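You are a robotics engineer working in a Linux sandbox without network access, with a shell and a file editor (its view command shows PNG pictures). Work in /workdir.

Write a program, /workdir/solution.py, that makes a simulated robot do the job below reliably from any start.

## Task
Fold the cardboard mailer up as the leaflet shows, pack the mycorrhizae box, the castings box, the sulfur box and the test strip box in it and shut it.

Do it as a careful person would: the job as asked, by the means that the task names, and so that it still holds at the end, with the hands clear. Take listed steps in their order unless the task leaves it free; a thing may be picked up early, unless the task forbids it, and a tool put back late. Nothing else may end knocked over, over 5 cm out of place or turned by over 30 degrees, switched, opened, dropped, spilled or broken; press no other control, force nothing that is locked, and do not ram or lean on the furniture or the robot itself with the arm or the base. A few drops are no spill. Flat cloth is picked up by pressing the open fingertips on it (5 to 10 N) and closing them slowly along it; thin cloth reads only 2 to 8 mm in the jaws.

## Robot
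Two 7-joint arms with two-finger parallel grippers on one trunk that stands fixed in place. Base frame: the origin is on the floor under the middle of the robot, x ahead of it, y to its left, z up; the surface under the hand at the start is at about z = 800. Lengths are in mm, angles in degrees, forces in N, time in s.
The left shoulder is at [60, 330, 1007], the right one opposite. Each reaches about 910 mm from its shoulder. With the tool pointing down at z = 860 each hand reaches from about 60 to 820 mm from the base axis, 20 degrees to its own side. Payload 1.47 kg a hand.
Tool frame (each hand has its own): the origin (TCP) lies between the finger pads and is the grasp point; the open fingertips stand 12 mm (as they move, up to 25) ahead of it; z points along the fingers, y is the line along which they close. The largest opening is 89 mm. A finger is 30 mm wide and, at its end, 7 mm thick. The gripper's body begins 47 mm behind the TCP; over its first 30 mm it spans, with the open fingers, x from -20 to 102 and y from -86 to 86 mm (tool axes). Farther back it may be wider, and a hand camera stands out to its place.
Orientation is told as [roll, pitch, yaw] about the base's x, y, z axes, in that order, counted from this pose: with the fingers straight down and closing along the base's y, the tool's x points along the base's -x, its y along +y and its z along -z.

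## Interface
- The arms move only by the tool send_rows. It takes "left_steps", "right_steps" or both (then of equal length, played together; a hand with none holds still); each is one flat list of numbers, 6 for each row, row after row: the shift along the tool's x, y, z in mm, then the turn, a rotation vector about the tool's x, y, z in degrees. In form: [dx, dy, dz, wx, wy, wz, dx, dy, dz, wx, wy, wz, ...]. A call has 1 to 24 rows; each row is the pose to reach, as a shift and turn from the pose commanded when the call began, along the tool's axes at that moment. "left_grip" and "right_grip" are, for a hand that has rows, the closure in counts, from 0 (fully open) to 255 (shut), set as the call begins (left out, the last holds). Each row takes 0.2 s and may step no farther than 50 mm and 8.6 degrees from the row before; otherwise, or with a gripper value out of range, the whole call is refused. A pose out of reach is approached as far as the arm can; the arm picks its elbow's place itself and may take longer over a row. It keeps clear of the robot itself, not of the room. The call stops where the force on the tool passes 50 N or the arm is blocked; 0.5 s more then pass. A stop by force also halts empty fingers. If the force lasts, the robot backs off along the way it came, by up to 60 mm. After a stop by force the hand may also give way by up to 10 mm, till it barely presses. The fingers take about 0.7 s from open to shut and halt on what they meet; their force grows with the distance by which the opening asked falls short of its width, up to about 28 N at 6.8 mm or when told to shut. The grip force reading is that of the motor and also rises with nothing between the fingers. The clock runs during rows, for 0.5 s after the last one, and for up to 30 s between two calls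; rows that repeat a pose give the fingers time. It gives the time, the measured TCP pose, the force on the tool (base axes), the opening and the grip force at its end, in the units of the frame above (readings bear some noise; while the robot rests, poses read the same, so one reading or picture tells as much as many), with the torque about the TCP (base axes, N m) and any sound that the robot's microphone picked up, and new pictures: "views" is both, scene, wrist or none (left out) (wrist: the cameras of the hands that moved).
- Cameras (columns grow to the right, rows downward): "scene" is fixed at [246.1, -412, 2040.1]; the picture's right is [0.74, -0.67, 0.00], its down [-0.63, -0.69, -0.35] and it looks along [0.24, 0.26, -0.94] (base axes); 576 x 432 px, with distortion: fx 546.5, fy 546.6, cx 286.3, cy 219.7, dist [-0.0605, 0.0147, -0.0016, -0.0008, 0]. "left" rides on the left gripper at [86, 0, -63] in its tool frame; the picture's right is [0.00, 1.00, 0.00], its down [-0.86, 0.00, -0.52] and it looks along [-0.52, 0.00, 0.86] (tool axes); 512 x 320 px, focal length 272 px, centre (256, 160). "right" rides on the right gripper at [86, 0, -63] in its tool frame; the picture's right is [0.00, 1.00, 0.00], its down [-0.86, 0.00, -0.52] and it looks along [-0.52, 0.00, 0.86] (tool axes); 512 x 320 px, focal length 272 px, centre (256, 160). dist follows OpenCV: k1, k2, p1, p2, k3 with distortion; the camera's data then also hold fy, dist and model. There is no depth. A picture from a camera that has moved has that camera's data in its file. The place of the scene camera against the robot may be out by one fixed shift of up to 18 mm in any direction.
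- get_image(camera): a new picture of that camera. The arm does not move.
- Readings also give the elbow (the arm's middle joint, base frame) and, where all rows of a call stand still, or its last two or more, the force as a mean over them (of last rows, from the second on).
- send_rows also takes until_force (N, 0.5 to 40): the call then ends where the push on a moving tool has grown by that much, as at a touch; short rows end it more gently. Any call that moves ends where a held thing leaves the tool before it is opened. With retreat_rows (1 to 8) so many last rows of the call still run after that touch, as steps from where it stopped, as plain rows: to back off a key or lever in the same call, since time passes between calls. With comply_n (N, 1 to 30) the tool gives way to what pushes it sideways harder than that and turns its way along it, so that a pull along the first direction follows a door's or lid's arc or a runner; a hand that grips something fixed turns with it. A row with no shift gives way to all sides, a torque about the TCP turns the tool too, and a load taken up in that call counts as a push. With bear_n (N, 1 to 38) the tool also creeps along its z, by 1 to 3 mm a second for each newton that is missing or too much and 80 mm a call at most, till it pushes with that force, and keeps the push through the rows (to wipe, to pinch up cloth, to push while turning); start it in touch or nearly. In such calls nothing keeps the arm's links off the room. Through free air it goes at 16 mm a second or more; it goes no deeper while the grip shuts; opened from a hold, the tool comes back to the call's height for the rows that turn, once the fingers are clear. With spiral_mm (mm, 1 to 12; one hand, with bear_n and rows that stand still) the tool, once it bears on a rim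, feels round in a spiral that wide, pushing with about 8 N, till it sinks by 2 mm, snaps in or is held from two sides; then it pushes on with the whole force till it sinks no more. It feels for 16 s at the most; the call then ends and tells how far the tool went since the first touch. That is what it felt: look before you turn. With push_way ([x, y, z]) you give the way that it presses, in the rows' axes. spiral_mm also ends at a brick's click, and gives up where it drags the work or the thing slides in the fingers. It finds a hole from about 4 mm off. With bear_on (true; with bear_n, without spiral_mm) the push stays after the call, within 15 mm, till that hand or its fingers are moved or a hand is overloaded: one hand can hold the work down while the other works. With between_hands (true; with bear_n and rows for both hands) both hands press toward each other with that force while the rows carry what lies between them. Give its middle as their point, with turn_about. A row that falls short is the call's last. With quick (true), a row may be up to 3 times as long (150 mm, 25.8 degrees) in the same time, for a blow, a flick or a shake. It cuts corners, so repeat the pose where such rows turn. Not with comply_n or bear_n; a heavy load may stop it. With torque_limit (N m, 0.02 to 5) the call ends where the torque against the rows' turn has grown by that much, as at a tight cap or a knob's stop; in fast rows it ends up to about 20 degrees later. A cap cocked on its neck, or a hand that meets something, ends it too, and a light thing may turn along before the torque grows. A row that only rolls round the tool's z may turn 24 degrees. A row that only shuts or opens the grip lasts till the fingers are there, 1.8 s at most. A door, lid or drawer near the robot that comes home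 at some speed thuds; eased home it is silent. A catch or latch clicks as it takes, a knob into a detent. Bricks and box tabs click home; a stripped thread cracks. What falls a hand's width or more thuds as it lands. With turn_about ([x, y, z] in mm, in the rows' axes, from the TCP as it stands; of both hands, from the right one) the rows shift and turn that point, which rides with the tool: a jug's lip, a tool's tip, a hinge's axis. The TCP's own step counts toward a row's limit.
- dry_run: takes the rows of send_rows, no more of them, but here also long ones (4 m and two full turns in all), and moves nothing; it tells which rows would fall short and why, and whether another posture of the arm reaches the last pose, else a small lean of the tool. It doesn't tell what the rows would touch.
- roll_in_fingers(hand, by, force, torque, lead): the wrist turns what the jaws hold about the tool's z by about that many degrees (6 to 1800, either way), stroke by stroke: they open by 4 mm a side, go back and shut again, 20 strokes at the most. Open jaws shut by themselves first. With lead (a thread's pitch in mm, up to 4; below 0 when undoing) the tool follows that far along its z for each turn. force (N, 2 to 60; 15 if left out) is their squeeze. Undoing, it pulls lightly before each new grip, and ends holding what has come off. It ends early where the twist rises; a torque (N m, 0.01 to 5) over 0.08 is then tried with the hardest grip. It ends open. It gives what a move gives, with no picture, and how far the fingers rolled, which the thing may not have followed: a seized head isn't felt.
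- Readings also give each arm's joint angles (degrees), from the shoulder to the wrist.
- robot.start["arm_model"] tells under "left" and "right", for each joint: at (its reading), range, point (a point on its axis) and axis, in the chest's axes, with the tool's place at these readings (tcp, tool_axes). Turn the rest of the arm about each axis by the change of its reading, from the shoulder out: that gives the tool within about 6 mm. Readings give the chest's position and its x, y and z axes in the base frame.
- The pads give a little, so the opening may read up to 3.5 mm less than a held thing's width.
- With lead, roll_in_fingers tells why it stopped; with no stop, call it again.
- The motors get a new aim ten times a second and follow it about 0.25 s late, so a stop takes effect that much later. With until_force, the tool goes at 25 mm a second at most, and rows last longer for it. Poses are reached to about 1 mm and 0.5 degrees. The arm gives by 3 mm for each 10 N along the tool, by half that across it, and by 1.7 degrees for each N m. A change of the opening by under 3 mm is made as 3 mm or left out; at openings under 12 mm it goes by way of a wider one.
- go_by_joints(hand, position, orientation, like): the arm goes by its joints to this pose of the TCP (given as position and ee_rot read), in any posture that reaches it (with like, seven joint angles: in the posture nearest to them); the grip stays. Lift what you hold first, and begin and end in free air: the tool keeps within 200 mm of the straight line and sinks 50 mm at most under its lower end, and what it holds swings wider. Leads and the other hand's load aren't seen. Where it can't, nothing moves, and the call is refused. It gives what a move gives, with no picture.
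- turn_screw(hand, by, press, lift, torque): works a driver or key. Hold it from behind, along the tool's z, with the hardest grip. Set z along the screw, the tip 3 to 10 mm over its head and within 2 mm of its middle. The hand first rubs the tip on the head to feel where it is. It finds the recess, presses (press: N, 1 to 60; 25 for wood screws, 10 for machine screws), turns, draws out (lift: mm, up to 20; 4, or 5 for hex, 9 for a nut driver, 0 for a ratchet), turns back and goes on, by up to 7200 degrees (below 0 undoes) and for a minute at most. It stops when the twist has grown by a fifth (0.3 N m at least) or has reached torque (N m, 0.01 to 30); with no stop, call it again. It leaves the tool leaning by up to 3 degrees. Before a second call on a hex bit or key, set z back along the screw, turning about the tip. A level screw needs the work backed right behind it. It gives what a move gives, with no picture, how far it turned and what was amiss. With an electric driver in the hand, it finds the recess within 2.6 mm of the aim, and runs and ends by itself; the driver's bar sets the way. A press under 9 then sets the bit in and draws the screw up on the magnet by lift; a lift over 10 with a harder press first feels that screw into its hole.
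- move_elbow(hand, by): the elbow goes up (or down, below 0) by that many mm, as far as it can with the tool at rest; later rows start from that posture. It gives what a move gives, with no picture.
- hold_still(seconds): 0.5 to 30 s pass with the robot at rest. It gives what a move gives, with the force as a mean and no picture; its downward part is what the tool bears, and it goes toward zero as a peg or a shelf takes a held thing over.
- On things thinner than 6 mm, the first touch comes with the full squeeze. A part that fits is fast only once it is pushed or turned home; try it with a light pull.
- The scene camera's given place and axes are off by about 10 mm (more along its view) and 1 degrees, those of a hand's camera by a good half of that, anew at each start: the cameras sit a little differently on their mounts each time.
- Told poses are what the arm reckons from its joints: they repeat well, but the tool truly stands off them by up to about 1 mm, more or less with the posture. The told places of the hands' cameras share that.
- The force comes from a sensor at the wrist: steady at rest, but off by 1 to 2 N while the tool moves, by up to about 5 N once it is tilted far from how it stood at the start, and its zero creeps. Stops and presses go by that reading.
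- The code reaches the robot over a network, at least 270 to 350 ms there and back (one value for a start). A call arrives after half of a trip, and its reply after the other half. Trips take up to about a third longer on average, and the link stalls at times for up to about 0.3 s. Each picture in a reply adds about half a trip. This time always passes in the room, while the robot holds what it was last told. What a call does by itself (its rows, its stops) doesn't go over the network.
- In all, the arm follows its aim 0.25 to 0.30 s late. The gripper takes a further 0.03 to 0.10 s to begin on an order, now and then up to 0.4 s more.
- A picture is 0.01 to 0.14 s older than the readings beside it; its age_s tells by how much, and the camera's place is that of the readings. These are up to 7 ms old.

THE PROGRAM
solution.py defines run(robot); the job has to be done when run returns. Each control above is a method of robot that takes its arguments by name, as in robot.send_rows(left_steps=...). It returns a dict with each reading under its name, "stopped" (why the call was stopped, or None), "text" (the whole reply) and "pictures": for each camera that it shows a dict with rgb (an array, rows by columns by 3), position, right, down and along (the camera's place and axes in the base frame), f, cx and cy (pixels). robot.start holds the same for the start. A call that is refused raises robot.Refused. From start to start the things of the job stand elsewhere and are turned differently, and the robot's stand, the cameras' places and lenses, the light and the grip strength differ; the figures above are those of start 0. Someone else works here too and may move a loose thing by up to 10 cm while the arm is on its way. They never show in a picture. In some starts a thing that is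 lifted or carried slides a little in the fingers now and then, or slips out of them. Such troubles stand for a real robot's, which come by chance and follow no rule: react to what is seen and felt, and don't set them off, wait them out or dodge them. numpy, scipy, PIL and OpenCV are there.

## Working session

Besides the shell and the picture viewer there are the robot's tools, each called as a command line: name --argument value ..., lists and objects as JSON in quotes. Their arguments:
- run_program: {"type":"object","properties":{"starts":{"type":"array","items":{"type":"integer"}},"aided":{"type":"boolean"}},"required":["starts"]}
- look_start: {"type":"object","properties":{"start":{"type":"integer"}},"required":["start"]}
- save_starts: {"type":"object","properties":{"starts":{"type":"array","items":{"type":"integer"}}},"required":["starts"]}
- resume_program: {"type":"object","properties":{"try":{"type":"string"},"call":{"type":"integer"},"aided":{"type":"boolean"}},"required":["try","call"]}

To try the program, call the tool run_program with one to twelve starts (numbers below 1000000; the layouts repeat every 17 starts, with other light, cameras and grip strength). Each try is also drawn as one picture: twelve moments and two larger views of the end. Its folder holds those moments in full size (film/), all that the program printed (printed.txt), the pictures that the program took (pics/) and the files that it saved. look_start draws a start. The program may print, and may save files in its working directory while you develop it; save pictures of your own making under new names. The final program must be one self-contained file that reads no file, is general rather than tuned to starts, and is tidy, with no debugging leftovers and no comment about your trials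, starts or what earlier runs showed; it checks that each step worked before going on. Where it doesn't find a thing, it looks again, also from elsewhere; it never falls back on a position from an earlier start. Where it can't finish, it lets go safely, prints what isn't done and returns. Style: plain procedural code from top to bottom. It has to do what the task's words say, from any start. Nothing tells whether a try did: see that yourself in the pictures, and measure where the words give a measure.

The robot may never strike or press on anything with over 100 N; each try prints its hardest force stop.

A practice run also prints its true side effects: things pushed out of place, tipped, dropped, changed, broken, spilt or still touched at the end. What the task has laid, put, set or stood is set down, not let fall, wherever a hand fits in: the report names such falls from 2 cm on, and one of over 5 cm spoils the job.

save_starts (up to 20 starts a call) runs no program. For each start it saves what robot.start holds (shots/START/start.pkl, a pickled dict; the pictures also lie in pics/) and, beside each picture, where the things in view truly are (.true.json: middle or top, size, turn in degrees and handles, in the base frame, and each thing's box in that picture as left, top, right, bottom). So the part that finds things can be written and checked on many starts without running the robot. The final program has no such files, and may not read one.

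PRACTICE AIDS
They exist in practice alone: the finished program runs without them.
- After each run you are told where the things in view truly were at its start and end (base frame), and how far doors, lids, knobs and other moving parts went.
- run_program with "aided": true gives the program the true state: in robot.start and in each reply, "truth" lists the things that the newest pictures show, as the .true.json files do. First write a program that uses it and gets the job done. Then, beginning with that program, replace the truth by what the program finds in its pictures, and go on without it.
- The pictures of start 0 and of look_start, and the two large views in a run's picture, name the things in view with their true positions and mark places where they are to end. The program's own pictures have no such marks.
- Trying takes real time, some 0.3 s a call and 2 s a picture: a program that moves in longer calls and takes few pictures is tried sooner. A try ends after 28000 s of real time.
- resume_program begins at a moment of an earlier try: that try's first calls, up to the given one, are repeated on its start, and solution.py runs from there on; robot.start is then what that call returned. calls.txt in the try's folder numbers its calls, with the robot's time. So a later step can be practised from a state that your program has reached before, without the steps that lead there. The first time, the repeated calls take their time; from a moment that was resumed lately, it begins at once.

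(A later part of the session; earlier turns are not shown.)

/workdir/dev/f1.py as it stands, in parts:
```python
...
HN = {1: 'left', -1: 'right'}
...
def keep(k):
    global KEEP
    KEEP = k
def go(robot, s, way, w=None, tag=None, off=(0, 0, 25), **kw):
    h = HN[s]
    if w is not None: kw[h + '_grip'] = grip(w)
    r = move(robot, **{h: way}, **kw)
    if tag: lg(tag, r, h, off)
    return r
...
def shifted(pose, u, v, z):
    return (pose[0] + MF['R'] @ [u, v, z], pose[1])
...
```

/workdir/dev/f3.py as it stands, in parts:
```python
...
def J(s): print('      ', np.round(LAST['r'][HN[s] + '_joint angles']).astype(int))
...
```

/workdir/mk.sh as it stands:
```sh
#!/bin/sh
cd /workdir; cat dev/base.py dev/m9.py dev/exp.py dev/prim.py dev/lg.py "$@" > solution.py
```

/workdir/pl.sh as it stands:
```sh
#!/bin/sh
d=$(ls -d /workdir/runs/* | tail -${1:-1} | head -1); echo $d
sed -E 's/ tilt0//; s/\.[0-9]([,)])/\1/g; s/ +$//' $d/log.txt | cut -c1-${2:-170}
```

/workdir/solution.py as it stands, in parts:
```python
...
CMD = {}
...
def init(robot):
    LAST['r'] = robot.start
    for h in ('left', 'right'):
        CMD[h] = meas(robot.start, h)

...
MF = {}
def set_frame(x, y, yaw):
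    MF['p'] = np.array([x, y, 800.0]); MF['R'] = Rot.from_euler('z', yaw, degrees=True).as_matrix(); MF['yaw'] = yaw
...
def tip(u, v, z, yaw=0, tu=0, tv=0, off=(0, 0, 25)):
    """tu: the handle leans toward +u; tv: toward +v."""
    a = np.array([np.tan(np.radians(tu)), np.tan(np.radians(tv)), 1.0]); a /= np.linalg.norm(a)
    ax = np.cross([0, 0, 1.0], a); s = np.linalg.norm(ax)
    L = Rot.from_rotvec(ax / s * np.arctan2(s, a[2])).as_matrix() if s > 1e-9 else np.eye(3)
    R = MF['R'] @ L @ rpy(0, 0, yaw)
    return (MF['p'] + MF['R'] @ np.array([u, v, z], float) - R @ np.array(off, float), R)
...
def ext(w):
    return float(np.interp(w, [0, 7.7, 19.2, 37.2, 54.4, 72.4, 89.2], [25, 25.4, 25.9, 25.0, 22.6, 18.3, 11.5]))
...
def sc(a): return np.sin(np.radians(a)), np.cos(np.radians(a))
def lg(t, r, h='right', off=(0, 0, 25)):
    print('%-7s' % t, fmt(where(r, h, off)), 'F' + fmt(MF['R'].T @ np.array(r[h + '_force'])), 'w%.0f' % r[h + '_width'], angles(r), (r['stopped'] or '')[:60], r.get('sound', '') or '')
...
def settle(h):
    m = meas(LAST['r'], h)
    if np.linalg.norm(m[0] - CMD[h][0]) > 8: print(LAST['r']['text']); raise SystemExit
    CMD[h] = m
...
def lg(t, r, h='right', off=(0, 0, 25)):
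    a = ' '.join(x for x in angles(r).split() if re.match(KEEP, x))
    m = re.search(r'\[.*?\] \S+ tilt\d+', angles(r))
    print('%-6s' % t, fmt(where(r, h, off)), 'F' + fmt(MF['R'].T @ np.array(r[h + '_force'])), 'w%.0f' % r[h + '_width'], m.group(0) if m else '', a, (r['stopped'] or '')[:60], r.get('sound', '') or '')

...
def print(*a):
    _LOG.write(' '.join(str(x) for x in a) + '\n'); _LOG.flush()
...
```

View /workdir/runs/060_start9/film.png

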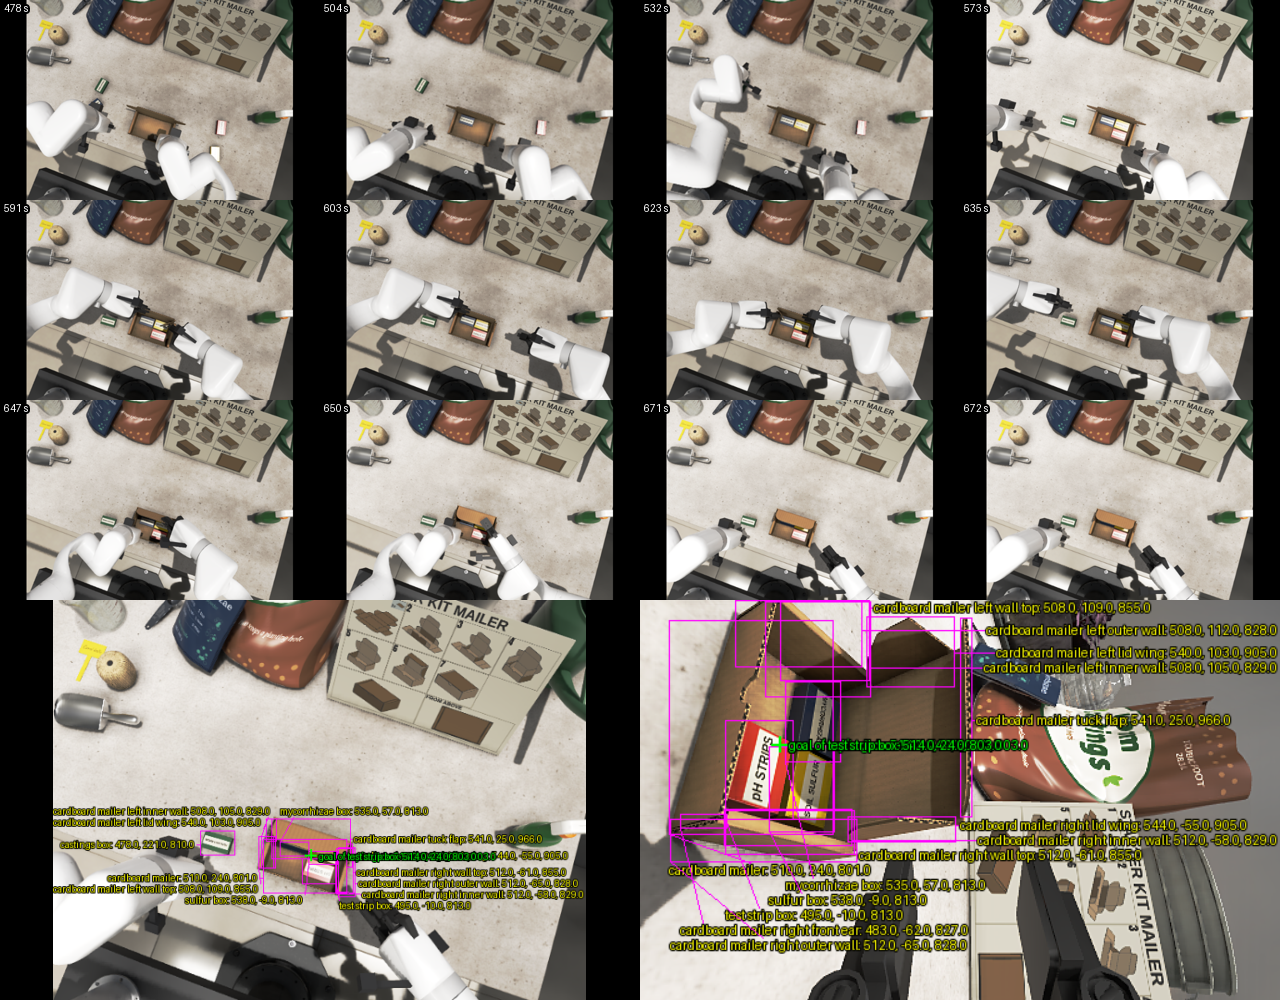

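```bash
cd /workdir; ./pl.sh 2 220
```

```text
/workdir/runs/059_start9
[{'name': 'mycorrhizae box', 'centre': [522, 305, 810.0], 'size': [62, 38, 20.0], 'yaw': -31, 'tilt': 0, 'foot_top_z': [800, 820.0]}, {'name': 'castings box', 'centre': [617, 309, 810.0], 'size': [62, 38, 20.0], 'yaw': -
at     (18,276,10) F(0,-0,-0) w77 [512, 28, 801] 1
grip   (18,276,10) F(0,-0,0) w61 [512, 28, 801] 1
lift   (18,276,132) F(0,-0,-0) w61 [512, 28, 801] 1 LID=0.8
over   (27,24,76) F(0,0,-0) w61 [512, 28, 801] 1 B=89.3 F=89.3 LID=0.8
down   (26,32,25) F(0,-0,-0) w61 [512, 28, 801] 1 B=89.3 F=89.3 LID=0.8
open   (26,33,25) F(0,0,-0) w66 [511, 30, 801] 1 B=89.3 F=89.3 LID=0.8
out    (-48,179,151) F(0,-0,-0) w66 [511, 30, 801] 1
myco((26,34,13) 89 t0) cast((111,278,10) 169 t0) sulf((-18,-290,10) 14 t0) test((97,-285,10) 9 t0)
at     (-18,-292,8) F(0,-0,-0) w77 [511, 30, 801] 1
grip   (-18,-292,9) F(0,-0,0) w61 [511, 30, 801] 1
lift   (-18,-292,130) F(0,-0,-1) w61 [511, 30, 801] 1 F=89.3 LID=0.8
over   (29,-26,74) F(0,-0,-0) w61 [511, 30, 801] 1 B=89.3 F=89.3 LID=0.8
down   (28,-35,23) F(0,-0,-1) w61 [511, 29, 801] 1 B=89.3 F=89.3 LID=0.8
open   (29,-35,24) F(0,0,-0) w66 [511, 26, 801] 1 B=89.3 F=89.3 LID=0.7
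out    (-48,-180,150) F(-0,-0,-0) w66 [511, 26, 801] 1
myco((26,31,13) 89 t0) cast((111,278,10) 169 t0) sulf((27,-35,13) 88 t0) test((97,-285,10) 9 t0)
at     (112,277,6) F(0,0,-0) w77 [511, 26, 801] 1 LID=0.7
grip   (112,277,6) F(-1,0,2) w61 [511, 26, 801] 1 LID=0.7
lift   (111,277,127) F(0,0,-0) w61 [511, 26, 801] 1 F=89.3 LID=0.7
over   (-15,24,73) F(-0,0,-0) w61 [511, 26, 801] 1 B=89.3 F=89.3 LID=0.7
down   (-14,33,22) F(0,0,-0) w61 [511, 26, 801] 1 B=89.3 F=89.3 LID=0.7
open   (-15,33,22) F(0,-0,-0) w66 [511, 29, 801] 1 B=89.4 F=89.3 LID=0.6
out    (-49,179,148) F(0,-0,-0) w66 [511, 29, 801] 1
myco((25,33,13) 89 t0) cast((-14,33,13) 88 t0) sulf((26,-33,13) 87 t0) test((97,-285,10) 9 t0)
at     (96,-287,3) F(0,-0,-0) w78 [511, 29, 801] 1 LID=0.6
grip   (96,-287,4) F(0,-0,0) w61 [511, 29, 801] 1 LID=0.6
lift   (98,-287,126) F(0,-0,-0) w61 [511, 29, 801] 1 F=89.3 LID=0.6
over   (-13,-26,71) F(0,-0,-0) w61 [511, 29, 801] 1 B=89.4 F=89.3 LID=0.6
down   (-14,-35,21) F(0,-0,-0) w61 [511, 29, 801] 1 B=89.4 F=89.3 LID=0.6
open   (-14,-35,20) F(0,0,-0) w66 [510, 26, 801] 1 B=89.4 F=89.3 LID=0.6
out    (-49,-181,147) F(0,-0,-0) w66 [510, 26, 801] 1 LID=0.6
myco((25,30,13) 89 t0) cast((-14,30,13) 88 t0) sulf((26,-36,13) 88 t0) test((-16,-36,13) 90 t0)
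```

```bash
cd /workdir; cat > dev/f4.py <<'EOF'
def wedge(s, lid, a, d=30, w=46, least=-10):
    # near finger on the tuck, far finger on the lid
    sn, c = sc(lid); apex = np.array([51.5 - 99.2 * sn, 0, 54.5 + 99.2 * c]); m = np.array([c, 0, sn])
    sn, c = sc(lid + a); n = np.array([c, 0, sn]); q = apex + d * np.array([-sn, 0, c]) + 1.5 * n
    lean = max(least, np.degrees(np.arcsin(np.clip((1.5 + (apex - q) @ m) / w, -1, 1))) + lid - 90)
    p, R = tip(*q, s * 90, -lean, 0, (0, s * w / 2, ext(w)))
    nb = MF['R'] @ n
    return p + nb * max(0, -7 * s * R[:, 1] @ nb), R
def onlid(s, lid, e, w, lean=0):
    sn, c = sc(lid)
    return tip(51.5 - (99.2 - e) * sn + 1.5 * c, 0, 54.5 + (99.2 - e) * c + 1.5 * sn, s * 90, -lean, 0, (0, -s * w / 2, ext(w)))
def shut(robot, s):
    keep('LID|TUCK|llw|rlw'); w = 46; o = (0, s * w / 2, ext(w))
    p = wedge(s, 0, 57)
    go(robot, s, [shifted(p, -30, s * 120, 50), shifted(p, 0, 0, 30)], w); settle(HN[s])
    go(robot, s, p, None, 'at', o, step=8); J(s)
    for A in ((5, 10, 15, 20), (25, 30, 35), (40, 45)):
        go(robot, s, [wedge(s, l, 57 + l / 9) for l in A], None, 'lid', o)
    for l, a in ((48, 72), (51, 83), (54, 95), (57, 108), (61, 110), (65, 108), (70, 103)):
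        go(robot, s, wedge(s, l, a), None, 'w%d' % l, o, step=3, turn=3, views='both' if l in (51, 61, 70) else 'none')
    J(s)
    go(robot, s, onlid(s, 72, 45, 70, 0), 70, 'open', o, step=4)
    for l in (78, 84, 88, 90, 93):
        go(robot, s, onlid(s, l, 45, 70, 0), None, 'down', o, step=3)
    go(robot, s, shifted(CMD[HN[s]], 0, 0, 8), None, 'up', o, step=3)
    go(robot, s, shifted(CMD[HN[s]], 0, 0, 30), None, 'up', o, step=5)
    go(robot, s, shifted(CMD[HN[s]], 0, s * 80, 80), None, 'up', o, views='both')
    lg('wait', robot.hold_still(seconds=10))
EOF
cat > dev/t1.py <<'EOF'
def run(robot):
    init(robot); set_frame(510, 24, 1)
    shut(robot, -1)
EOF
./mk.sh dev/f1.py dev/f2.py dev/f3.py dev/f4.py dev/t1.py; cd /tmp; python3 -c "
import sys; sys.path.insert(0,'/workdir')
from solution import *
set_frame(0,0,0)
import builtins
for l,a in ((0,57),(20,59),(45,62),(48, 72), (51, 83), (54, 95), (57, 108), (61, 110), (65, 108), (70, 103)):
    p,R=wedge(-1,l,a); builtins.print(l,a,np.round(p+R@[0,-23,ext(46)]-MF['p'],1),np.round(p+R@[0,23,ext(46)]-MF['p'],1),np.round(R[:,2],2))
p,R=onlid(-1,72,45,70);builtins.print(np.round(p+R@[0,-35,ext(70)]-MF['p'],1),np.round(p+R@[0,35,ext(70)]-MF['p'],1))
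"
```

```text
0 57 [ 28.6   0.  173.6] [ 73.9   0.  165.6] [-0.17  0.   -0.98]
20 59 [-11.6   0.  155. ] [ 33.7   0.  147. ] [-0.17  0.   -0.98]
45 62 [-47.8   0.  117.3] [ -2.3   0.  110.4] [-0.15  0.   -0.99]
48 72 [-49.    0.  107.2] [ -3.    0.  105.6] [-0.03  0.   -1.  ]
51 83 [-48.2   0.   97.2] [ -2.3   0.  100. ] [ 0.06  0.   -1.  ]
54 95 [-45.5   0.   87.9] [ 0.1  0.  93.7] [ 0.13  0.   -0.99]
57 108 [-40.9   0.   79.9] [ 4.6  0.  86.8] [ 0.15  0.   -0.99]
61 110 [-41.4   0.   73.2] [ 3.6  0.  82.8] [ 0.21  0.   -0.98]
65 108 [-43.6   0.   66.8] [ 0.5  0.  79.9] [ 0.28  0.   -0.96]
70 103 [-46.9   0.   58.8] [-4.4  0.  76.4] [ 0.38  0.   -0.92]
[-69.6  -0.   72.7] [ 0.4  0.  72.7]
```

resume_program --try "060_start9" --call 237 --aided true

```text
start 9: the program ran to its end; ended at 718 s after 23 calls; force stops 0; side effects: none; picture: runs/061_start9/film.png
truly, at the start (base frame, mm): cardboard mailer middle [599.0, 67.0, 801.0], turned -100.0 degrees; mycorrhizae box middle [522.0, 305.0, 810.0], turned -31.0 degrees; cardboard mailer inside top [603.0, 66.0, 803.0], turned -100.0 degrees; castings box middle [617.0, 309.0, 810.0], turned -9.0 degrees; sulfur box middle [499.0, -262.0, 810.0], turned 16.0 degrees; test strip box middle [615.0, -255.0, 810.0], turned 11.0 degrees; cardboard mailer right front ear middle [505.0, -26.0, 801.0], turned to -0.0 degrees (shut 90.0, open 0.0); cardboard mailer right inner wall middle [569.0, -105.0, 801.0], turned to -0.0 degrees (shut 90.0, open 0.0); cardboard mailer right wall top middle [574.0, -76.0, 801.0], turned to -0.0 degrees (shut 90.0, open 0.0); cardboard mailer right outer wall middle [579.0, -47.0, 801.0], turned to -0.0 degrees (shut 90.0, open 0.0); cardboard mailer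 front wall middle [522.0, 80.0, 801.0], turned to 0.0 degrees (shut 90.0, open 0.0); cardboard mailer right back ear middle [656.0, -52.0, 801.0], turned to 0.0 degrees (shut 90.0, open 0.0); cardboard mailer back wall middle [676.0, 53.0, 801.0], turned to -0.0 degrees (shut 90.0, open 0.0); cardboard mailer left front ear middle [542.0, 185.0, 801.0], turned to -0.0 degrees (shut 90.0, open 0.0); cardboard mailer right lid wing middle [735.0, -55.0, 801.0], turned to 0.0 degrees (shut 90.0, open 0.0); cardboard mailer lid middle [751.0, 40.0, 801.0], turned to -0.0 degrees (shut 90.0, open 0.0)
truly, at the end (base frame, mm): cardboard mailer middle [537.0, 25.0, 801.0], turned -89.0 degrees; mycorrhizae box middle [558.0, 59.0, 813.0], turned -89.0 degrees; cardboard mailer inside top [541.0, 25.0, 803.0], turned -89.0 degrees; castings box middle [478.0, 221.0, 810.0], turned -86.0 degrees; sulfur box middle [560.0, -9.0, 813.0], turned 89.0 degrees; test strip box middle [515.0, -9.0, 813.0], turned 91.0 degrees; cardboard mailer tuck flap middle [485.0, 24.0, 918.0], turned to 23.8 degrees (shut 90.0, open 0.0); cardboard mailer right wall top middle [539.0, -60.0, 855.0], turned to 86.0 degrees (shut 90.0, open 0.0); cardboard mailer lid middle [548.0, 25.0, 884.0], turned to 52.8 degrees (shut 90.0, open 0.0); cardboard mailer right inner wall middle [539.0, -56.0, 829.0], turned to 93.2 degrees (shut 90.0, open 0.0); cardboard mailer right outer wall middle [539.0, -63.0, 828.0], turned to 89.5 degrees (shut 90.0, open 0.0); cardboard mailer front wall middle [486.0, 24.0, 828.0], turned to 89.5 degrees (shut 90.0, open 0.0); cardboard mailer left lid wing middle [535.0, 103.0, 869.0], turned to 87.7 degrees (shut 90.0, open 0.0); cardboard mailer left wall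 top middle [536.0, 110.0, 855.0], turned to 84.3 degrees (shut 90.0, open 0.0); cardboard mailer left outer wall middle [536.0, 114.0, 828.0], turned to 89.5 degrees (shut 90.0, open 0.0); cardboard mailer back wall middle [589.0, 26.0, 828.0], turned to 91.0 degrees (shut 90.0, open 0.0)
truly, parts that move: cardboard mailer right front ear turns from 90 (shut) to 0 (open) degrees: -0 at the start, -0 to 89.4 on the way, 89.4 at the end; cardboard mailer right inner wall turns from 90 (shut) to 0 (open) degrees: -0 at the start, -0 to 93.2 on the way, 93.2 at the end; cardboard mailer right wall top turns from 90 (shut) to 0 (open) degrees: -0 at the start, -0 to 86.1 on the way, 86 at the end; cardboard mailer right outer wall turns from 90 (shut) to 0 (open) degrees: -0 at the start, -0 to 89.5 on the way, 89.5 at the end; cardboard mailer front wall turns from 90 (shut) to 0 (open) degrees: 0 at the start, 0 to 89.5 on the way, 89.5 at the end; cardboard mailer right back ear turns from 90 (shut) to 0 (open) degrees: 0 at the start, 0 to 0 on the way, 0 at the end; cardboard mailer back wall turns from 90 (shut) to 0 (open) degrees: -0 at the start, -0 to 91.5 on the way, 91 at the end; cardboard mailer left front ear turns from 90 (shut) to 0 (open) degrees: -0 at the start, -0 to 89.4 on the way, 89.4 at the end
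```

```bash
cd /workdir; ./pl.sh
```

```text
/workdir/runs/061_start9
at     (28,-0,173) F(0,-0,-0) w46 [510, 24, 801] 1 LID=1.4 TUCK=57.4 llw=85.2 rlw=82
       [ 54  47 -44  52  34 100 -70]
lid    (-11,-0,154) F(1,-1,1) w46 [510, 24, 803] 1 tilt2 LID=13.3 TUCK=71.3 llw=85.2 rlw=82
lid    (-36,0,134) F(1,0,2) w46 [510, 24, 801] 1 LID=28.1 TUCK=71 llw=85.2 rlw=82
lid    (-48,0,118) F(0,-0,2) w46 [510, 24, 801] 1 LID=41.5 TUCK=64.4 llw=86.8 rlw=86.9
w48    (-49,0,107) F(-0,-0,1) w46 [510, 24, 801] 1 LID=45 TUCK=73.4 llw=87.4 rlw=87.4
w51    (-48,0,97) F(-0,-0,1) w46 [510, 24, 801] 1 LID=48.4 TUCK=83.2 llw=87.5 rlw=87.5
w54    (-46,1,88) F(-1,0,2) w46 [512, 24, 801] 1 LID=51.8 TUCK=90.3 llw=87.6 rlw=87.6
w57    (-41,0,80) F(-1,-0,1) w46 [520, 24, 801] 1 LID=60.7 TUCK=85.1 llw=87.9 rlw=87.9
w61    (-41,0,73) F(-1,-0,1) w46 [524, 24, 801] 1 LID=64.9 TUCK=78.8 llw=88.1
w65    (-44,0,66) F(-1,-0,1) w46 [525, 24, 801] 1 LID=67.9 TUCK=74.6 llw=88.2
w70    (-47,0,59) F(-0,0,1) w46 [527, 24, 801] 1 LID=71.4 TUCK=70.1 llw=88.3
       [108  24 -66 124  13  30 -54]
open   (-55,1,72) F(-1,-1,7) w74 [528, 25, 801] 1 LID=67.8 TUCK=32.9 llw=88.1
down   (-57,1,67) F(-3,-3,9) w75 [528, 25, 802] 1 tilt1 LID=73.3 TUCK=24.8 llw=88.3
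down   (-60,0,57) F(-0,0,1) w69 [538, 25, 801] 1 LID=84.6 TUCK=23.7 llw=88.6
down   (-60,-0,53) F(-0,-0,1) w69 [538, 25, 801] 1 LID=87.3 TUCK=23.7 llw=88.7
down   (-59,-0,52) F(0,-0,2) w70 [538, 25, 801] 1 LID=87.3 TUCK=23.7 llw=88.7
down   (-58,-0,52) F(1,-0,5) w70 [538, 25, 801] 1 LID=87.3 TUCK=23.7 llw=88.7
up     (-60,-0,56) F(0,-0,0) w69 [538, 25, 801] 1 LID=84.8 TUCK=23.7 llw=88.6
up     (-60,-0,86) F(0,-0,-0) w69 [538, 25, 801] 1 LID=65.2 TUCK=23.8 llw=88.1
up     (-61,-79,165) F(0,-0,-0) w69 [537, 25, 801] 1 LID=52.8 TUCK=23.8 llw=87.7
wait   (-37,-80,164) F(0,-0,-0) w69 [537, 25, 801] 1 LID=52.8 TUCK=23.8 llw=87.7
```

```bash
cd /workdir; grep -o 'rbe=[0-9.-]*' runs/058_start9/log.txt | tr '\n' ' '; python3 - <<'EOF'
s=open('dev/f4.py').read()
s=s.replace("""    p = wedge(s, 0, 57)
""","""    p = wedge(s, 0, 57)
    def stop(u, v, z): return tip(u, -s * v, z, -s * 180, 20, -s * 20, (-15, 0, ext(72)))
    go(robot, -s, [tip(-50, -s * 200, 170, -s * 90), stop(-50, 200, 160), stop(90, 190, 120)], 72); settle(HN[-s]); J(-s)
""")
s=s.replace("""    for l, a in ((48""","""    go(robot, -s, [stop(85, 60, 50), stop(70, 0, 32), stop(60, 0, 32)], step=20); settle(HN[-s])
    go(robot, -s, stop(52.5, 0, 32), None, 'stop', step=3); J(-s)
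    for l, a in ((48""")
s=s.replace("""    lg('wait'""","""    go(robot, -s, [stop(65, 0, 36), stop(85, 80, 70), stop(60, 200, 150)], step=20, views='both')
    lg('wait'""")
open('dev/f4.py','w').write(s)
EOF
./mk.sh dev/f1.py dev/f2.py dev/f3.py dev/f4.py dev/t1.py
```

```text
rbe=144 rbe=84.2 rbe=84.2 rbe=84.2 rbe=84.2 rbe=92.4 rbe=89.4 rbe=126.8 rbe=135.7 rbe=132.1 rbe=127.4 rbe=84.2 rbe=89.2 rbe=89.4 rbe=89.3 rbe=89.3 rbe=89.5 rbe=89.4 rbe=89.4 rbe=89.5 rbe=89.4 rbe=89.4 rbe=89.5 rbe=89.4 rbe=89.4 rbe=89.4 rbe=89.4 rbe=89.4 
```

resume_program --try "060_start9" --call 237 --aided true

```text
start 9: the program ran to its end; ended at 733 s after 27 calls; force stops 0; side effects: none; picture: runs/062_start9/film.png
truly, at the start (base frame, mm): cardboard mailer middle [599.0, 67.0, 801.0], turned -100.0 degrees; mycorrhizae box middle [522.0, 305.0, 810.0], turned -31.0 degrees; cardboard mailer inside top [603.0, 66.0, 803.0], turned -100.0 degrees; castings box middle [617.0, 309.0, 810.0], turned -9.0 degrees; sulfur box middle [499.0, -262.0, 810.0], turned 16.0 degrees; test strip box middle [615.0, -255.0, 810.0], turned 11.0 degrees; cardboard mailer right front ear middle [505.0, -26.0, 801.0], turned to -0.0 degrees (shut 90.0, open 0.0); cardboard mailer right inner wall middle [569.0, -105.0, 801.0], turned to -0.0 degrees (shut 90.0, open 0.0); cardboard mailer right wall top middle [574.0, -76.0, 801.0], turned to -0.0 degrees (shut 90.0, open 0.0); cardboard mailer right outer wall middle [579.0, -47.0, 801.0], turned to -0.0 degrees (shut 90.0, open 0.0); cardboard mailer front wall middle [522.0, 80.0, 801.0], turned to 0.0 degrees (shut 90.0, open 0.0); cardboard mailer right back ear middle [656.0, -52.0, 801.0], turned to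 0.0 degrees (shut 90.0, open 0.0); cardboard mailer back wall middle [676.0, 53.0, 801.0], turned to -0.0 degrees (shut 90.0, open 0.0); cardboard mailer left front ear middle [542.0, 185.0, 801.0], turned to -0.0 degrees (shut 90.0, open 0.0); cardboard mailer right lid wing middle [735.0, -55.0, 801.0], turned to 0.0 degrees (shut 90.0, open 0.0); cardboard mailer lid middle [751.0, 40.0, 801.0], turned to -0.0 degrees (shut 90.0, open 0.0)
truly, at the end (base frame, mm): cardboard mailer inside top [511.0, 24.0, 803.0], turned -88.0 degrees; castings box middle [478.0, 221.0, 810.0], turned -86.0 degrees; cardboard mailer right wall top middle [509.0, -61.0, 855.0], turned to 86.0 degrees (shut 90.0, open 0.0); cardboard mailer right lid wing middle [509.0, -54.0, 836.0], turned to 88.7 degrees (shut 90.0, open 0.0); cardboard mailer lid middle [507.0, 24.0, 855.0], turned to 88.2 degrees (shut 90.0, open 0.0); cardboard mailer right inner wall middle [509.0, -58.0, 829.0], turned to 93.2 degrees (shut 90.0, open 0.0); cardboard mailer right outer wall middle [509.0, -65.0, 828.0], turned to 89.5 degrees (shut 90.0, open 0.0); cardboard mailer tuck flap middle [458.0, 22.0, 832.0], turned to 91.4 degrees (shut 90.0, open 0.0); cardboard mailer left wall top middle [504.0, 109.0, 855.0], turned to 84.3 degrees (shut 90.0, open 0.0); cardboard mailer front wall middle [455.0, 22.0, 828.0], turned to 89.2 degrees (shut 90.0, open 0.0); cardboard mailer left outer wall middle [504.0, 112.0, 828.0], turned to 89.5 degrees (shut 90.0, open 0.0); cardboard mailer left lid wing middle [504.0, 101.0, 836.0], turned to 88.7 degrees (shut 90.0, open 0.0); cardboard mailer left inner wall middle [504.0, 105.0, 829.0], turned to 94.9 degrees (shut 90.0, open 0.0); cardboard mailer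 back wall middle [558.0, 25.0, 828.0], turned to 91.3 degrees (shut 90.0, open 0.0); mycorrhizae pouch middle [909.0, 428.0, 854.0], turned -121.0 degrees; potting scoop middle [658.0, 596.0, 821.0], turned -80.0 degrees
truly, parts that move: cardboard mailer right front ear turns from 90 (shut) to 0 (open) degrees: -0 at the start, -0 to 89.4 on the way, 89.4 at the end; cardboard mailer right inner wall turns from 90 (shut) to 0 (open) degrees: -0 at the start, -0 to 93.2 on the way, 93.2 at the end; cardboard mailer right wall top turns from 90 (shut) to 0 (open) degrees: -0 at the start, -0 to 86.1 on the way, 86 at the end; cardboard mailer right outer wall turns from 90 (shut) to 0 (open) degrees: -0 at the start, -0 to 89.5 on the way, 89.5 at the end; cardboard mailer front wall turns from 90 (shut) to 0 (open) degrees: 0 at the start, 0 to 89.5 on the way, 89.2 at the end; cardboard mailer right back ear turns from 90 (shut) to 0 (open) degrees: 0 at the start, 0 to 0 on the way, 0 at the end; cardboard mailer back wall turns from 90 (shut) to 0 (open) degrees: -0 at the start, -0 to 91.5 on the way, 91.3 at the end; cardboard mailer left front ear turns from 90 (shut) to 0 (open) degrees: -0 at the start, -0 to 89.4 on the way, 89.4 at the end
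```

```bash
cd /workdir; ./pl.sh
```

```text
/workdir/runs/062_start9
       [ 29  44 -44  70  44 100 -12]
at     (28,0,173) F(0,-0,-0) w46 [510, 24, 801] 1 LID=1.4 TUCK=57.4 llw=85.2 rlw=82
       [ 54  47 -45  52  35 100 -71]
lid    (-11,0,154) F(1,-0,1) w46 [510, 24, 803] 1 tilt2 LID=13.5 TUCK=71.3 llw=85.2 rlw=82
lid    (-35,0,135) F(0,-0,3) w46 [510, 24, 801] 1 LID=27.8 TUCK=70.6 llw=85.2 rlw=82
lid    (-48,0,117) F(0,-0,2) w46 [510, 24, 801] 1 LID=41.9 TUCK=64.2 llw=86.9 rlw=87
stop   (64,-2,21) F(1,0,0) w71 [508, 24, 801] 2 LID=40.9 TUCK=66.8 llw=86.7 rlw=86.8
       [ 47  48 -40  78  52  84  -1]
w48    (-49,0,107) F(-0,0,1) w46 [508, 24, 801] 2 LID=43.8 TUCK=77.3 llw=87.2 rlw=87.2
w51    (-49,0,97) F(-1,-0,1) w46 [508, 24, 801] 2 LID=47.3 TUCK=86.1 llw=87.5 rlw=87.5
w54    (-46,0,89) F(-2,0,2) w46 [508, 24, 801] 2 LID=50.1 TUCK=97.2 llw=87.6 rlw=87.6
w57    (-42,0,80) F(-2,-0,2) w46 [508, 24, 801] 2 LID=53.5 TUCK=109.1 llw=87.7 rlw=87.7
w61    (-42,0,73) F(-2,-0,2) w46 [508, 24, 801] 2 LID=57.5 TUCK=111.1 llw=87.8
w65    (-44,0,68) F(-2,0,1) w46 [508, 24, 801] 2 LID=60.6 TUCK=108.7 llw=87.9
w70    (-46,0,59) F(0,-0,2) w44 [508, 24, 801] 2 LID=65.6 TUCK=110.7 llw=88.1
       [108  25 -66 124  13  30 -55]
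open   (-56,0,70) F(0,-0,3) w70 [507, 24, 801] 2 LID=64.9 TUCK=103.7 llw=88.1
down   (-58,0,64) F(0,-1,4) w70 [507, 24, 801] 2 LID=71.4 TUCK=102.2 llw=88.3
down   (-60,0,58) F(0,-1,2) w69 [507, 24, 801] 2 LID=79.9 TUCK=98 llw=88.5
down   (-60,0,54) F(0,-0,3) w70 [507, 24, 801] 2 LID=84 TUCK=95 llw=88.6
down   (-60,0,53) F(0,-1,3) w70 [507, 24, 801] 2 LID=85.5 TUCK=93.8 llw=88.6
down   (-60,0,50) F(0,-1,4) w70 [507, 24, 801] 2 LID=88.1 TUCK=91.4 llw=88.7
up     (-60,0,56) F(0,-0,-0) w69 [507, 24, 801] 2 LID=88.2 TUCK=91.4 llw=88.7
up     (-61,0,86) F(0,-0,-0) w69 [507, 24, 801] 2 LID=88.2 TUCK=91.4 llw=88.7
up     (-60,-79,165) F(0,-0,-0) w69 [507, 24, 801] 2 LID=88.2 llw=88.7 rlw=88.7
wait   (-37,-79,164) F(0,-0,-0) w69  LID=88.2 TUCK=91.4 llw=88.7 rlw=88.7
```

View /workdir/runs/062_start9/film.png

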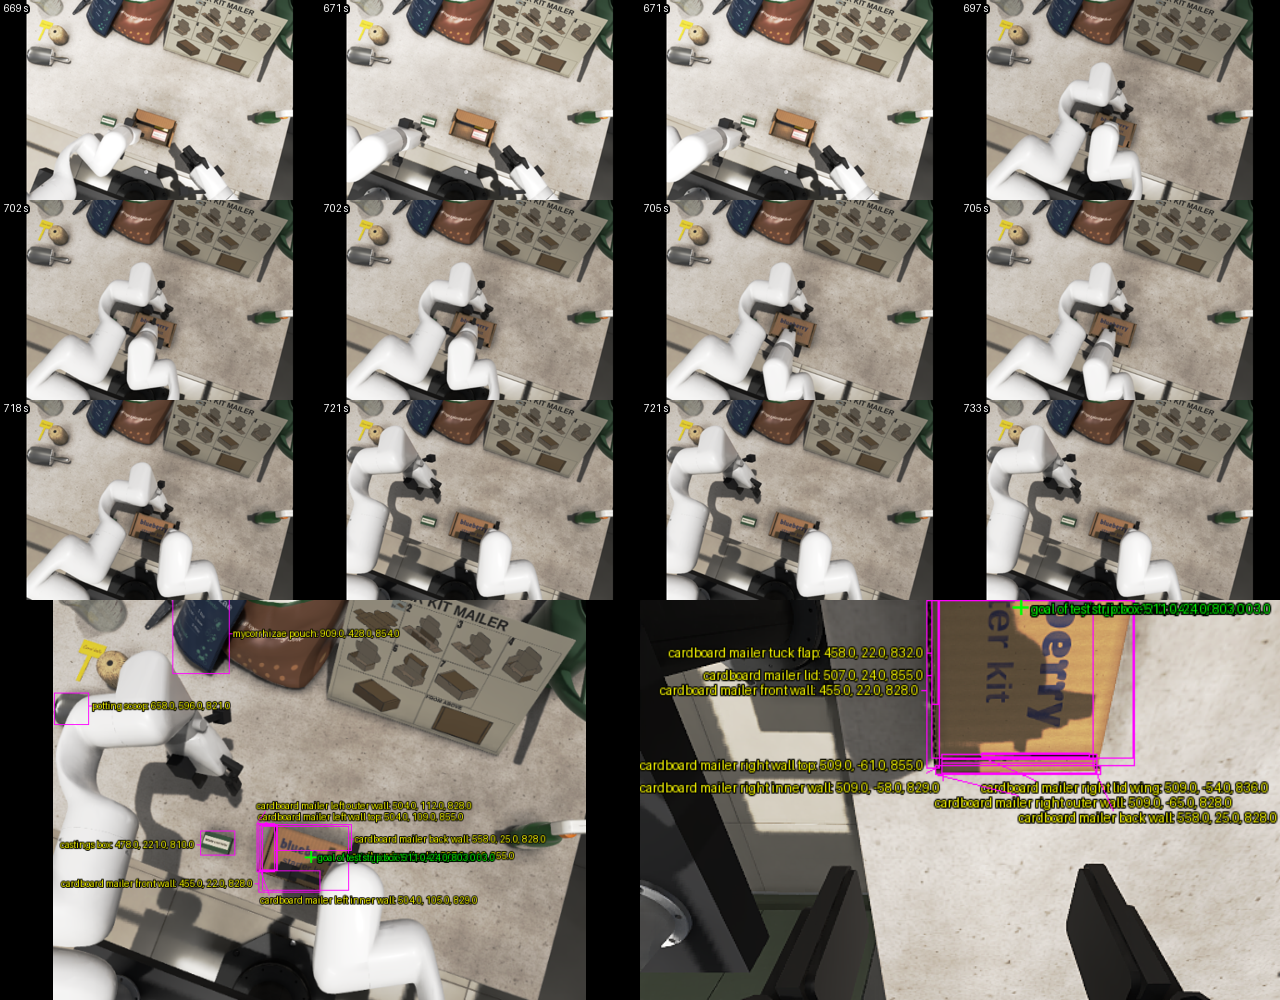

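```bash
cd /workdir; cat dev/gm.py dev/rect.py dev/top.py dev/mont.py; ls v pics shots/0 shots/0/* runs/018_start1/pics; cat runs/018_start1/pics/$(ls runs/018_start1/pics | grep json | head -1)
```

```text
import sys; sys.path.insert(0,'dev')
from base import *
def load(p):
    c=json.load(open(p+'.json')); c['rgb']=np.array(Image.open(p+'.png').convert('RGB')); return c
def proj(c,P):
    d=P-np.array(c['position']); z=d@np.array(c['along'])
    return np.stack([c['cx']+c['f']*(d@np.array(c['right']))/z, c['cy']+c['f']*(d@np.array(c['down']))/z],-1)
def plane(c,p,R,ax,lim,s):
    a=np.arange(lim[0],lim[1],1/s); z=np.arange(lim[2],lim[3],1/s)
    A,Z=np.meshgrid(a,z)
    P=p+A[...,None]*R[:,ax]+Z[...,None]*R[:,2]
    uv=proj(c,P).astype(np.float32)
    im=cv2.remap(c['rgb'],uv[...,0],uv[...,1],cv2.INTER_CUBIC)
    im=(255*(im/255.)**0.6).astype(np.uint8)
    for g in range(-300,300,20):
        x=int((g-lim[0])*s); y=int((g-lim[2])*s)
        cv2.line(im,(x,0),(x,5000),(255,0,0) if g==0 else (0,200,255),1); cv2.line(im,(0,y),(5000,y),(255,0,0) if g==0 else (0,200,255),1)
        cv2.putText(im,str(g),(x+2,12),0,0.4,(255,255,0)); cv2.putText(im,str(g),(2,y-2),0,0.4,(255,255,0))
    return im
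P='runs/003_start0/pics/'
a=plane(load(P+'004_left'),np.array([500,-60,1020.]),rpy(0,0,-58),1,(-90,90,-200,40),3.4)
b=plane(load(P+'007_left'),np.array([520,-119.6,1000.]),rpy(0,0,-148),0,(-70,110,-200,40),3.4)
c=plane(load(P+'008_left'),np.array([520,-119.6,1000.]),rpy(0,0,-58),1,(-90,90,-200,40),3.4)
Image.fromarray(np.hstack([a,b,c])).save('v/a.png')
import sys; sys.path.insert(0,'dev')
from base import *
def load(p):
    c=json.load(open(p+'.json')); c['rgb']=np.array(Image.open(p+'.png').convert('RGB')); return c
def proj(c,P):
    d=P-np.array(c['position']); z=d@np.array(c['along'])
    return np.stack([c['cx']+c['f']*(d@np.array(c['right']))/z, c['cy']+c['f']*(d@np.array(c['down']))/z],-1)
def rect(c,pose,lim,s,z=803,grid=10):
    u=np.arange(lim[0],lim[1],1/s); v=np.arange(lim[3],lim[2],-1/s)
    U,V=np.meshgrid(u,v); a=np.radians(pose[2])
    P=np.stack([pose[0]+U*np.cos(a)-V*np.sin(a),pose[1]+U*np.sin(a)+V*np.cos(a),U*0+z],-1)
    uv=proj(c,P).astype(np.float32)
    im=cv2.remap(c['rgb'],uv[...,0],uv[...,1],cv2.INTER_CUBIC)
    im=(255*(im/255.)**0.6).astype(np.uint8)
    if grid:
      ov=im.copy()
      for g in range(-300,300,grid):
        x=int((g-lim[0])*s); y=int((lim[3]-g)*s)
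        cv2.line(ov,(x,0),(x,5000),(0,100,255),1); cv2.line(ov,(0,y),(5000,y),(0,100,255),1)
      im=cv2.addWeighted(im,0.75,ov,0.25,0)
      for g in range(-300,300,20):
        x=int((g-lim[0])*s); y=int((lim[3]-g)*s)
        cv2.putText(im,str(g),(x+2,12),0,0.4,(0,0,255)); cv2.putText(im,str(g),(2,y-2),0,0.4,(0,0,255))
    return im
if __name__=='__main__':
    P='runs/018_start1/pics/'; pose=(482.79,23.03,-2.24)
    a=rect(load(P+'005_right'),pose,(-115,120,-210,-60),3.3)
    b=rect(load(P+'008_right'),pose,(30,265,-140,10),3.3)
    c=rect(load(P+'010_right'),pose,(-115,120,-140,10),3.3)
    d=rect(load(P+'006_right'),pose,(-115,120,-210,-60),3.3)
    Image.fromarray(np.vstack([np.hstack([a,b]),np.hstack([c,d])])).save('v/a.png')
import pickle, numpy as np, cv2, json
P=np.load('dev/true_poses.npy')
def proj(c,X):
    d=X-np.array(c['position']); x=d@np.array(c['right']); y=d@np.array(c['down']); z=d@np.array(c['along'])
    x,y=x/z,y/z
    if 'dist' in c:
        k1,k2,p1,p2,k3=c['dist']; r=x*x+y*y; g=1+k1*r+k2*r*r+k3*r**3
        x,y=x*g+2*p1*x*y+p2*(r+2*x*x), y*g+p1*(r+2*y*y)+2*p2*x*y
    return np.stack([c['f']*x+c['cx'], c.get('fy',c['f'])*y+c['cy']],-1)
if __name__=='__main__':
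  T=[]
  for i in range(17):
    c=pickle.load(open(f'shots/{i}/start.pkl','rb'))['pictures']['scene']
    xs=np.arange(1000,250,-3.); ys=np.arange(650,-650,-3.)
    X=np.stack([*np.meshgrid(xs,ys,indexing='ij'),np.full((len(xs),len(ys)),800.)],-1)
    q=proj(c,X).astype('f4'); im=cv2.remap(c['rgb'],q[...,0],q[...,1],cv2.INTER_LINEAR)
    for y in (-400,0,400): cv2.line(im,(int((650-y)/3),0),(int((650-y)/3),250),(255,0,255),1)
    for x in (500,700): cv2.line(im,(0,int((1000-x)/3)),(434,int((1000-x)/3)),(255,0,255),1)
    cv2.putText(im,str(i),(3,15),0,0.6,(255,255,0),2); T.append(im)
  T.append(T[0]*0)
  cv2.imwrite('v/a.png',np.vstack([np.hstack(T[i:i+3]) for i in range(0,18,3)])[...,::-1])
import sys
from PIL import Image, ImageDraw
def mont(files, out, cols=3, scale=1.0, rot=None):
    ims=[]
    for f in files:
        im=Image.open(f).convert('RGB')
        if rot and 'scene' not in f and '/film/' not in f: im=im.rotate(rot,expand=True)
        im=im.resize((int(im.width*scale),int(im.height*scale)),Image.LANCZOS)
        ImageDraw.Draw(im).text((4,4),f.split('/')[-1],fill=(255,255,0))
        ims.append(im)
    w=max(i.width for i in ims); h=max(i.height for i in ims)
    W=Image.new('RGB',(w*cols,h*((len(ims)+cols-1)//cols)))
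    for i,im in enumerate(ims): W.paste(im,(w*(i%cols),h*(i//cols)))
    W.save(out)
if __name__=='__main__':
    mont(sys.argv[5:],sys.argv[1],int(sys.argv[2]),float(sys.argv[3]),int(sys.argv[4]))
shots/0/start.pkl

pics:

runs/018_start1/pics:
000_left.json
000_left.png
000_right.json
000_right.png
000_scene.json
000_scene.png
002_right.json
002_right.png
003_right.json
003_right.png
005_right.json
005_right.png
006_right.json
006_right.png
008_right.json
008_right.png
009_right.json
009_right.png
010_right.json
010_right.png
012_right.json
012_right.png

shots/0:
pics
start.pkl

shots/0/pics:
000_left.json
000_left.png
000_left.true.json
000_right.json
000_right.png
000_right.true.json
000_scene.json
000_scene.png
000_scene.true.json

v:
a.png
all0.png
all1.png
b.png
leaf001.png
leaf002.png
leaf003.png
leaf005.png
s0_left.png
s0_right.png
s0_scene.png
{"position": [326.2, 211.0, 1140.3], "right": [-0.0004, 1.0, 0.0032], "down": [0.8565, -0.0013, 0.5161], "along": [0.5161, 0.003, -0.8565], "f": 271.6, "cx": 256.0, "cy": 160.0, "age_s": 0.029}
```

```bash
cd /workdir; python3 dev/rect.py; python3 dev/mont.py v/b.png 3 1 0 runs/018_start1/pics/0{02,03,05,06,08,09,10,12}_right.png; cat dev/geo_fit.py | head -70; cat shots/1/pics/000_scene.true.json | head -c 3000
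```

```text
import json,pickle,numpy as np
from scipy.optimize import least_squares
obs=[];names={}
init=[]
for s in range(17):
    T={}
    for c in ['scene','left','right']:
        for t in json.load(open(f'/workdir/shots/{s}/pics/000_{c}.true.json'))['things']: T[t['name']]=t
    m=T['cardboard mailer']; init+= [m['centre'][0],m['centre'][1],m['yaw']+90]
    for n,t in T.items():
        if not n.startswith('cardboard'): continue
        sg=-1 if 'right' in n else 1
        k=n.replace('left ','').replace('right ','').replace('cardboard mailer','').strip()
        mid='left' not in n and 'right' not in n
        for f in ('centre','pivot','handles','top'):
            if f in t:
                p=t[f][0] if f=='handles' else t[f]
                key=(k,f); names.setdefault(key,len(names)); obs.append((s,names[key],0 if mid else sg,p[:2]))
K=len(names)
def res(x):
    P=x[:51].reshape(17,3); L=x[51:].reshape(K,2); r=[]
    for s,k,sg,p in obs:
        a=np.radians(P[s,2]); u,v=L[k,0],L[k,1]*sg
        r+=[P[s,0]+u*np.cos(a)-v*np.sin(a)-p[0],P[s,1]+u*np.sin(a)+v*np.cos(a)-p[1]]
    r+=list(100*L[names[('','centre')]]); r+=list(0.3*(P[:,2]-np.array(init[2::3])))
    return np.array(r)
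o=least_squares(res,np.r_[init,np.zeros(2*K)])
print(np.std(o.fun))
for k,i in sorted(names.items()): print(k,np.round(o.x[51+2*i:53+2*i],2),sum(1 for q in obs if q[1]==i))
P=o.x[:51].reshape(17,3); print(np.round(P,2)); np.save('dev/true_poses.npy',P)
{"time_s": 0.0, "things": [{"name": "cardboard mailer", "centre": [483.0, 23.0, 801.0], "size": [176.0, 103.0, 3.0], "yaw": -92.0, "tilt": 0, "foot_top_z": [800.0, 803.0], "box": [222, 199, 312, 278]}, {"name": "mycorrhizae box", "centre": [392.0, 236.0, 810.0], "size": [62.0, 38.0, 20.0], "yaw": -5.0, "tilt": 0, "foot_top_z": [800.0, 820.0], "box": [151, 218, 181, 244]}, {"name": "cardboard mailer inside", "top": [487.0, 23.0, 803.0], "size": [132.0, 76.0], "yaw": -92.0}, {"name": "castings box", "centre": [505.0, 274.0, 810.0], "size": [62.0, 38.0, 20.0], "yaw": -9.0, "tilt": 0, "foot_top_z": [800.0, 820.0], "box": [162, 162, 193, 194]}, {"name": "sulfur box", "centre": [423.0, -293.0, 810.0], "size": [62.0, 38.0, 20.0], "yaw": 5.0, "tilt": 0, "foot_top_z": [800.0, 820.0], "box": [366, 312, 393, 346]}, {"name": "test strip box", "centre": [541.0, -293.0, 810.0], "size": [62.0, 38.0, 20.0], "yaw": -26.0, "tilt": 0, "foot_top_z": [800.0, 820.0], "box": [387, 266, 420, 297]}, {"name": "cardboard mailer left front ear", "centre": [410.0, 133.0, 801.0], "handles": [[415.0, 150.0, 801.0]], "moves": "turns", "axis": [1.0, -0.04, 0.0], "pivot": [407.0, 111.0, 801.0], "now": -0.0, "shut_open": [90.0, 0.0], "box": [198, 230, 223, 258]}, {"name": "cardboard mailer left inner wall", "centre": [490.0, 197.0, 801.0], "handles": [[490.0, 215.0, 801.0]], "moves": "turns", "axis": [1.0, -0.04, 0.0], "pivot": [489.0, 171.0, 801.0], "now": -0.0, "shut_open": [90.0, 0.0], "box": [184, 178, 224, 223]}, {"name": "cardboard mailer left wall top",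 "centre": [488.0, 168.0, 801.0], "moves": "turns", "axis": [1.0, -0.04, 0.0], "pivot": [488.0, 164.0, 801.0], "now": -0.0, "shut_open": [90.0, 0.0], "box": [201, 188, 226, 225]}, {"name": "cardboard mailer left outer wall", "centre": [487.0, 138.0, 801.0], "moves": "turns", "axis": [1.0, -0.04, 0.0], "pivot": [486.0, 111.0, 801.0], "now": -0.0, "shut_open": [90.0, 0.0], "box": [202, 188, 247, 237]}, {"name": "cardboard mailer right front ear", "centre": [402.0, -81.0, 801.0], "handles": [[405.0, -98.0, 801.0]], "moves": "turns", "axis": [-1.0, 0.04, 0.0], "pivot": [401.0, -59.0, 801.0], "now": -0.0, "shut_open": [90.0, 0.0], "box": [279, 279, 305, 297]}, {"name": "cardboard mailer right wall top", "centre": [477.0, -122.0, 801.0], "moves": "turns", "axis": [-1.0, 0.04, 0.0], "pivot": [477.0, -118.0, 801.0], "now": -0.0, "shut_open": [90.0, 0.0], "box": [311, 252, 334, 290]}, {"name": "cardboard mailer right inner wall", "centre": [476.0, -151.0, 801.0], "handles": [[475.0, -169.0, 801.0]], "moves": "turns", "axis": [-1.0, 0.04, 0.0], "pivot": [477.0, -125.0, 801.0], "now": -0.0, "shut_open": [90.0, 0.0], "box": [313, 253, 353, 291]}, {"name": "cardboard mailer right outer wall", "centre": [478.0, -92.0, 801.0], "moves": "turns", "axis": [-1.0, 0.04, 0.0], "pivot": [479.0, -65.0, 801.0], "now": -0.0, "shut_open": [90.0, 0.0], "box": [290, 239, 333, 290]}, {"name": "cardboard mailer left back ear", "centre": [564.0, 127.0, 801
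```

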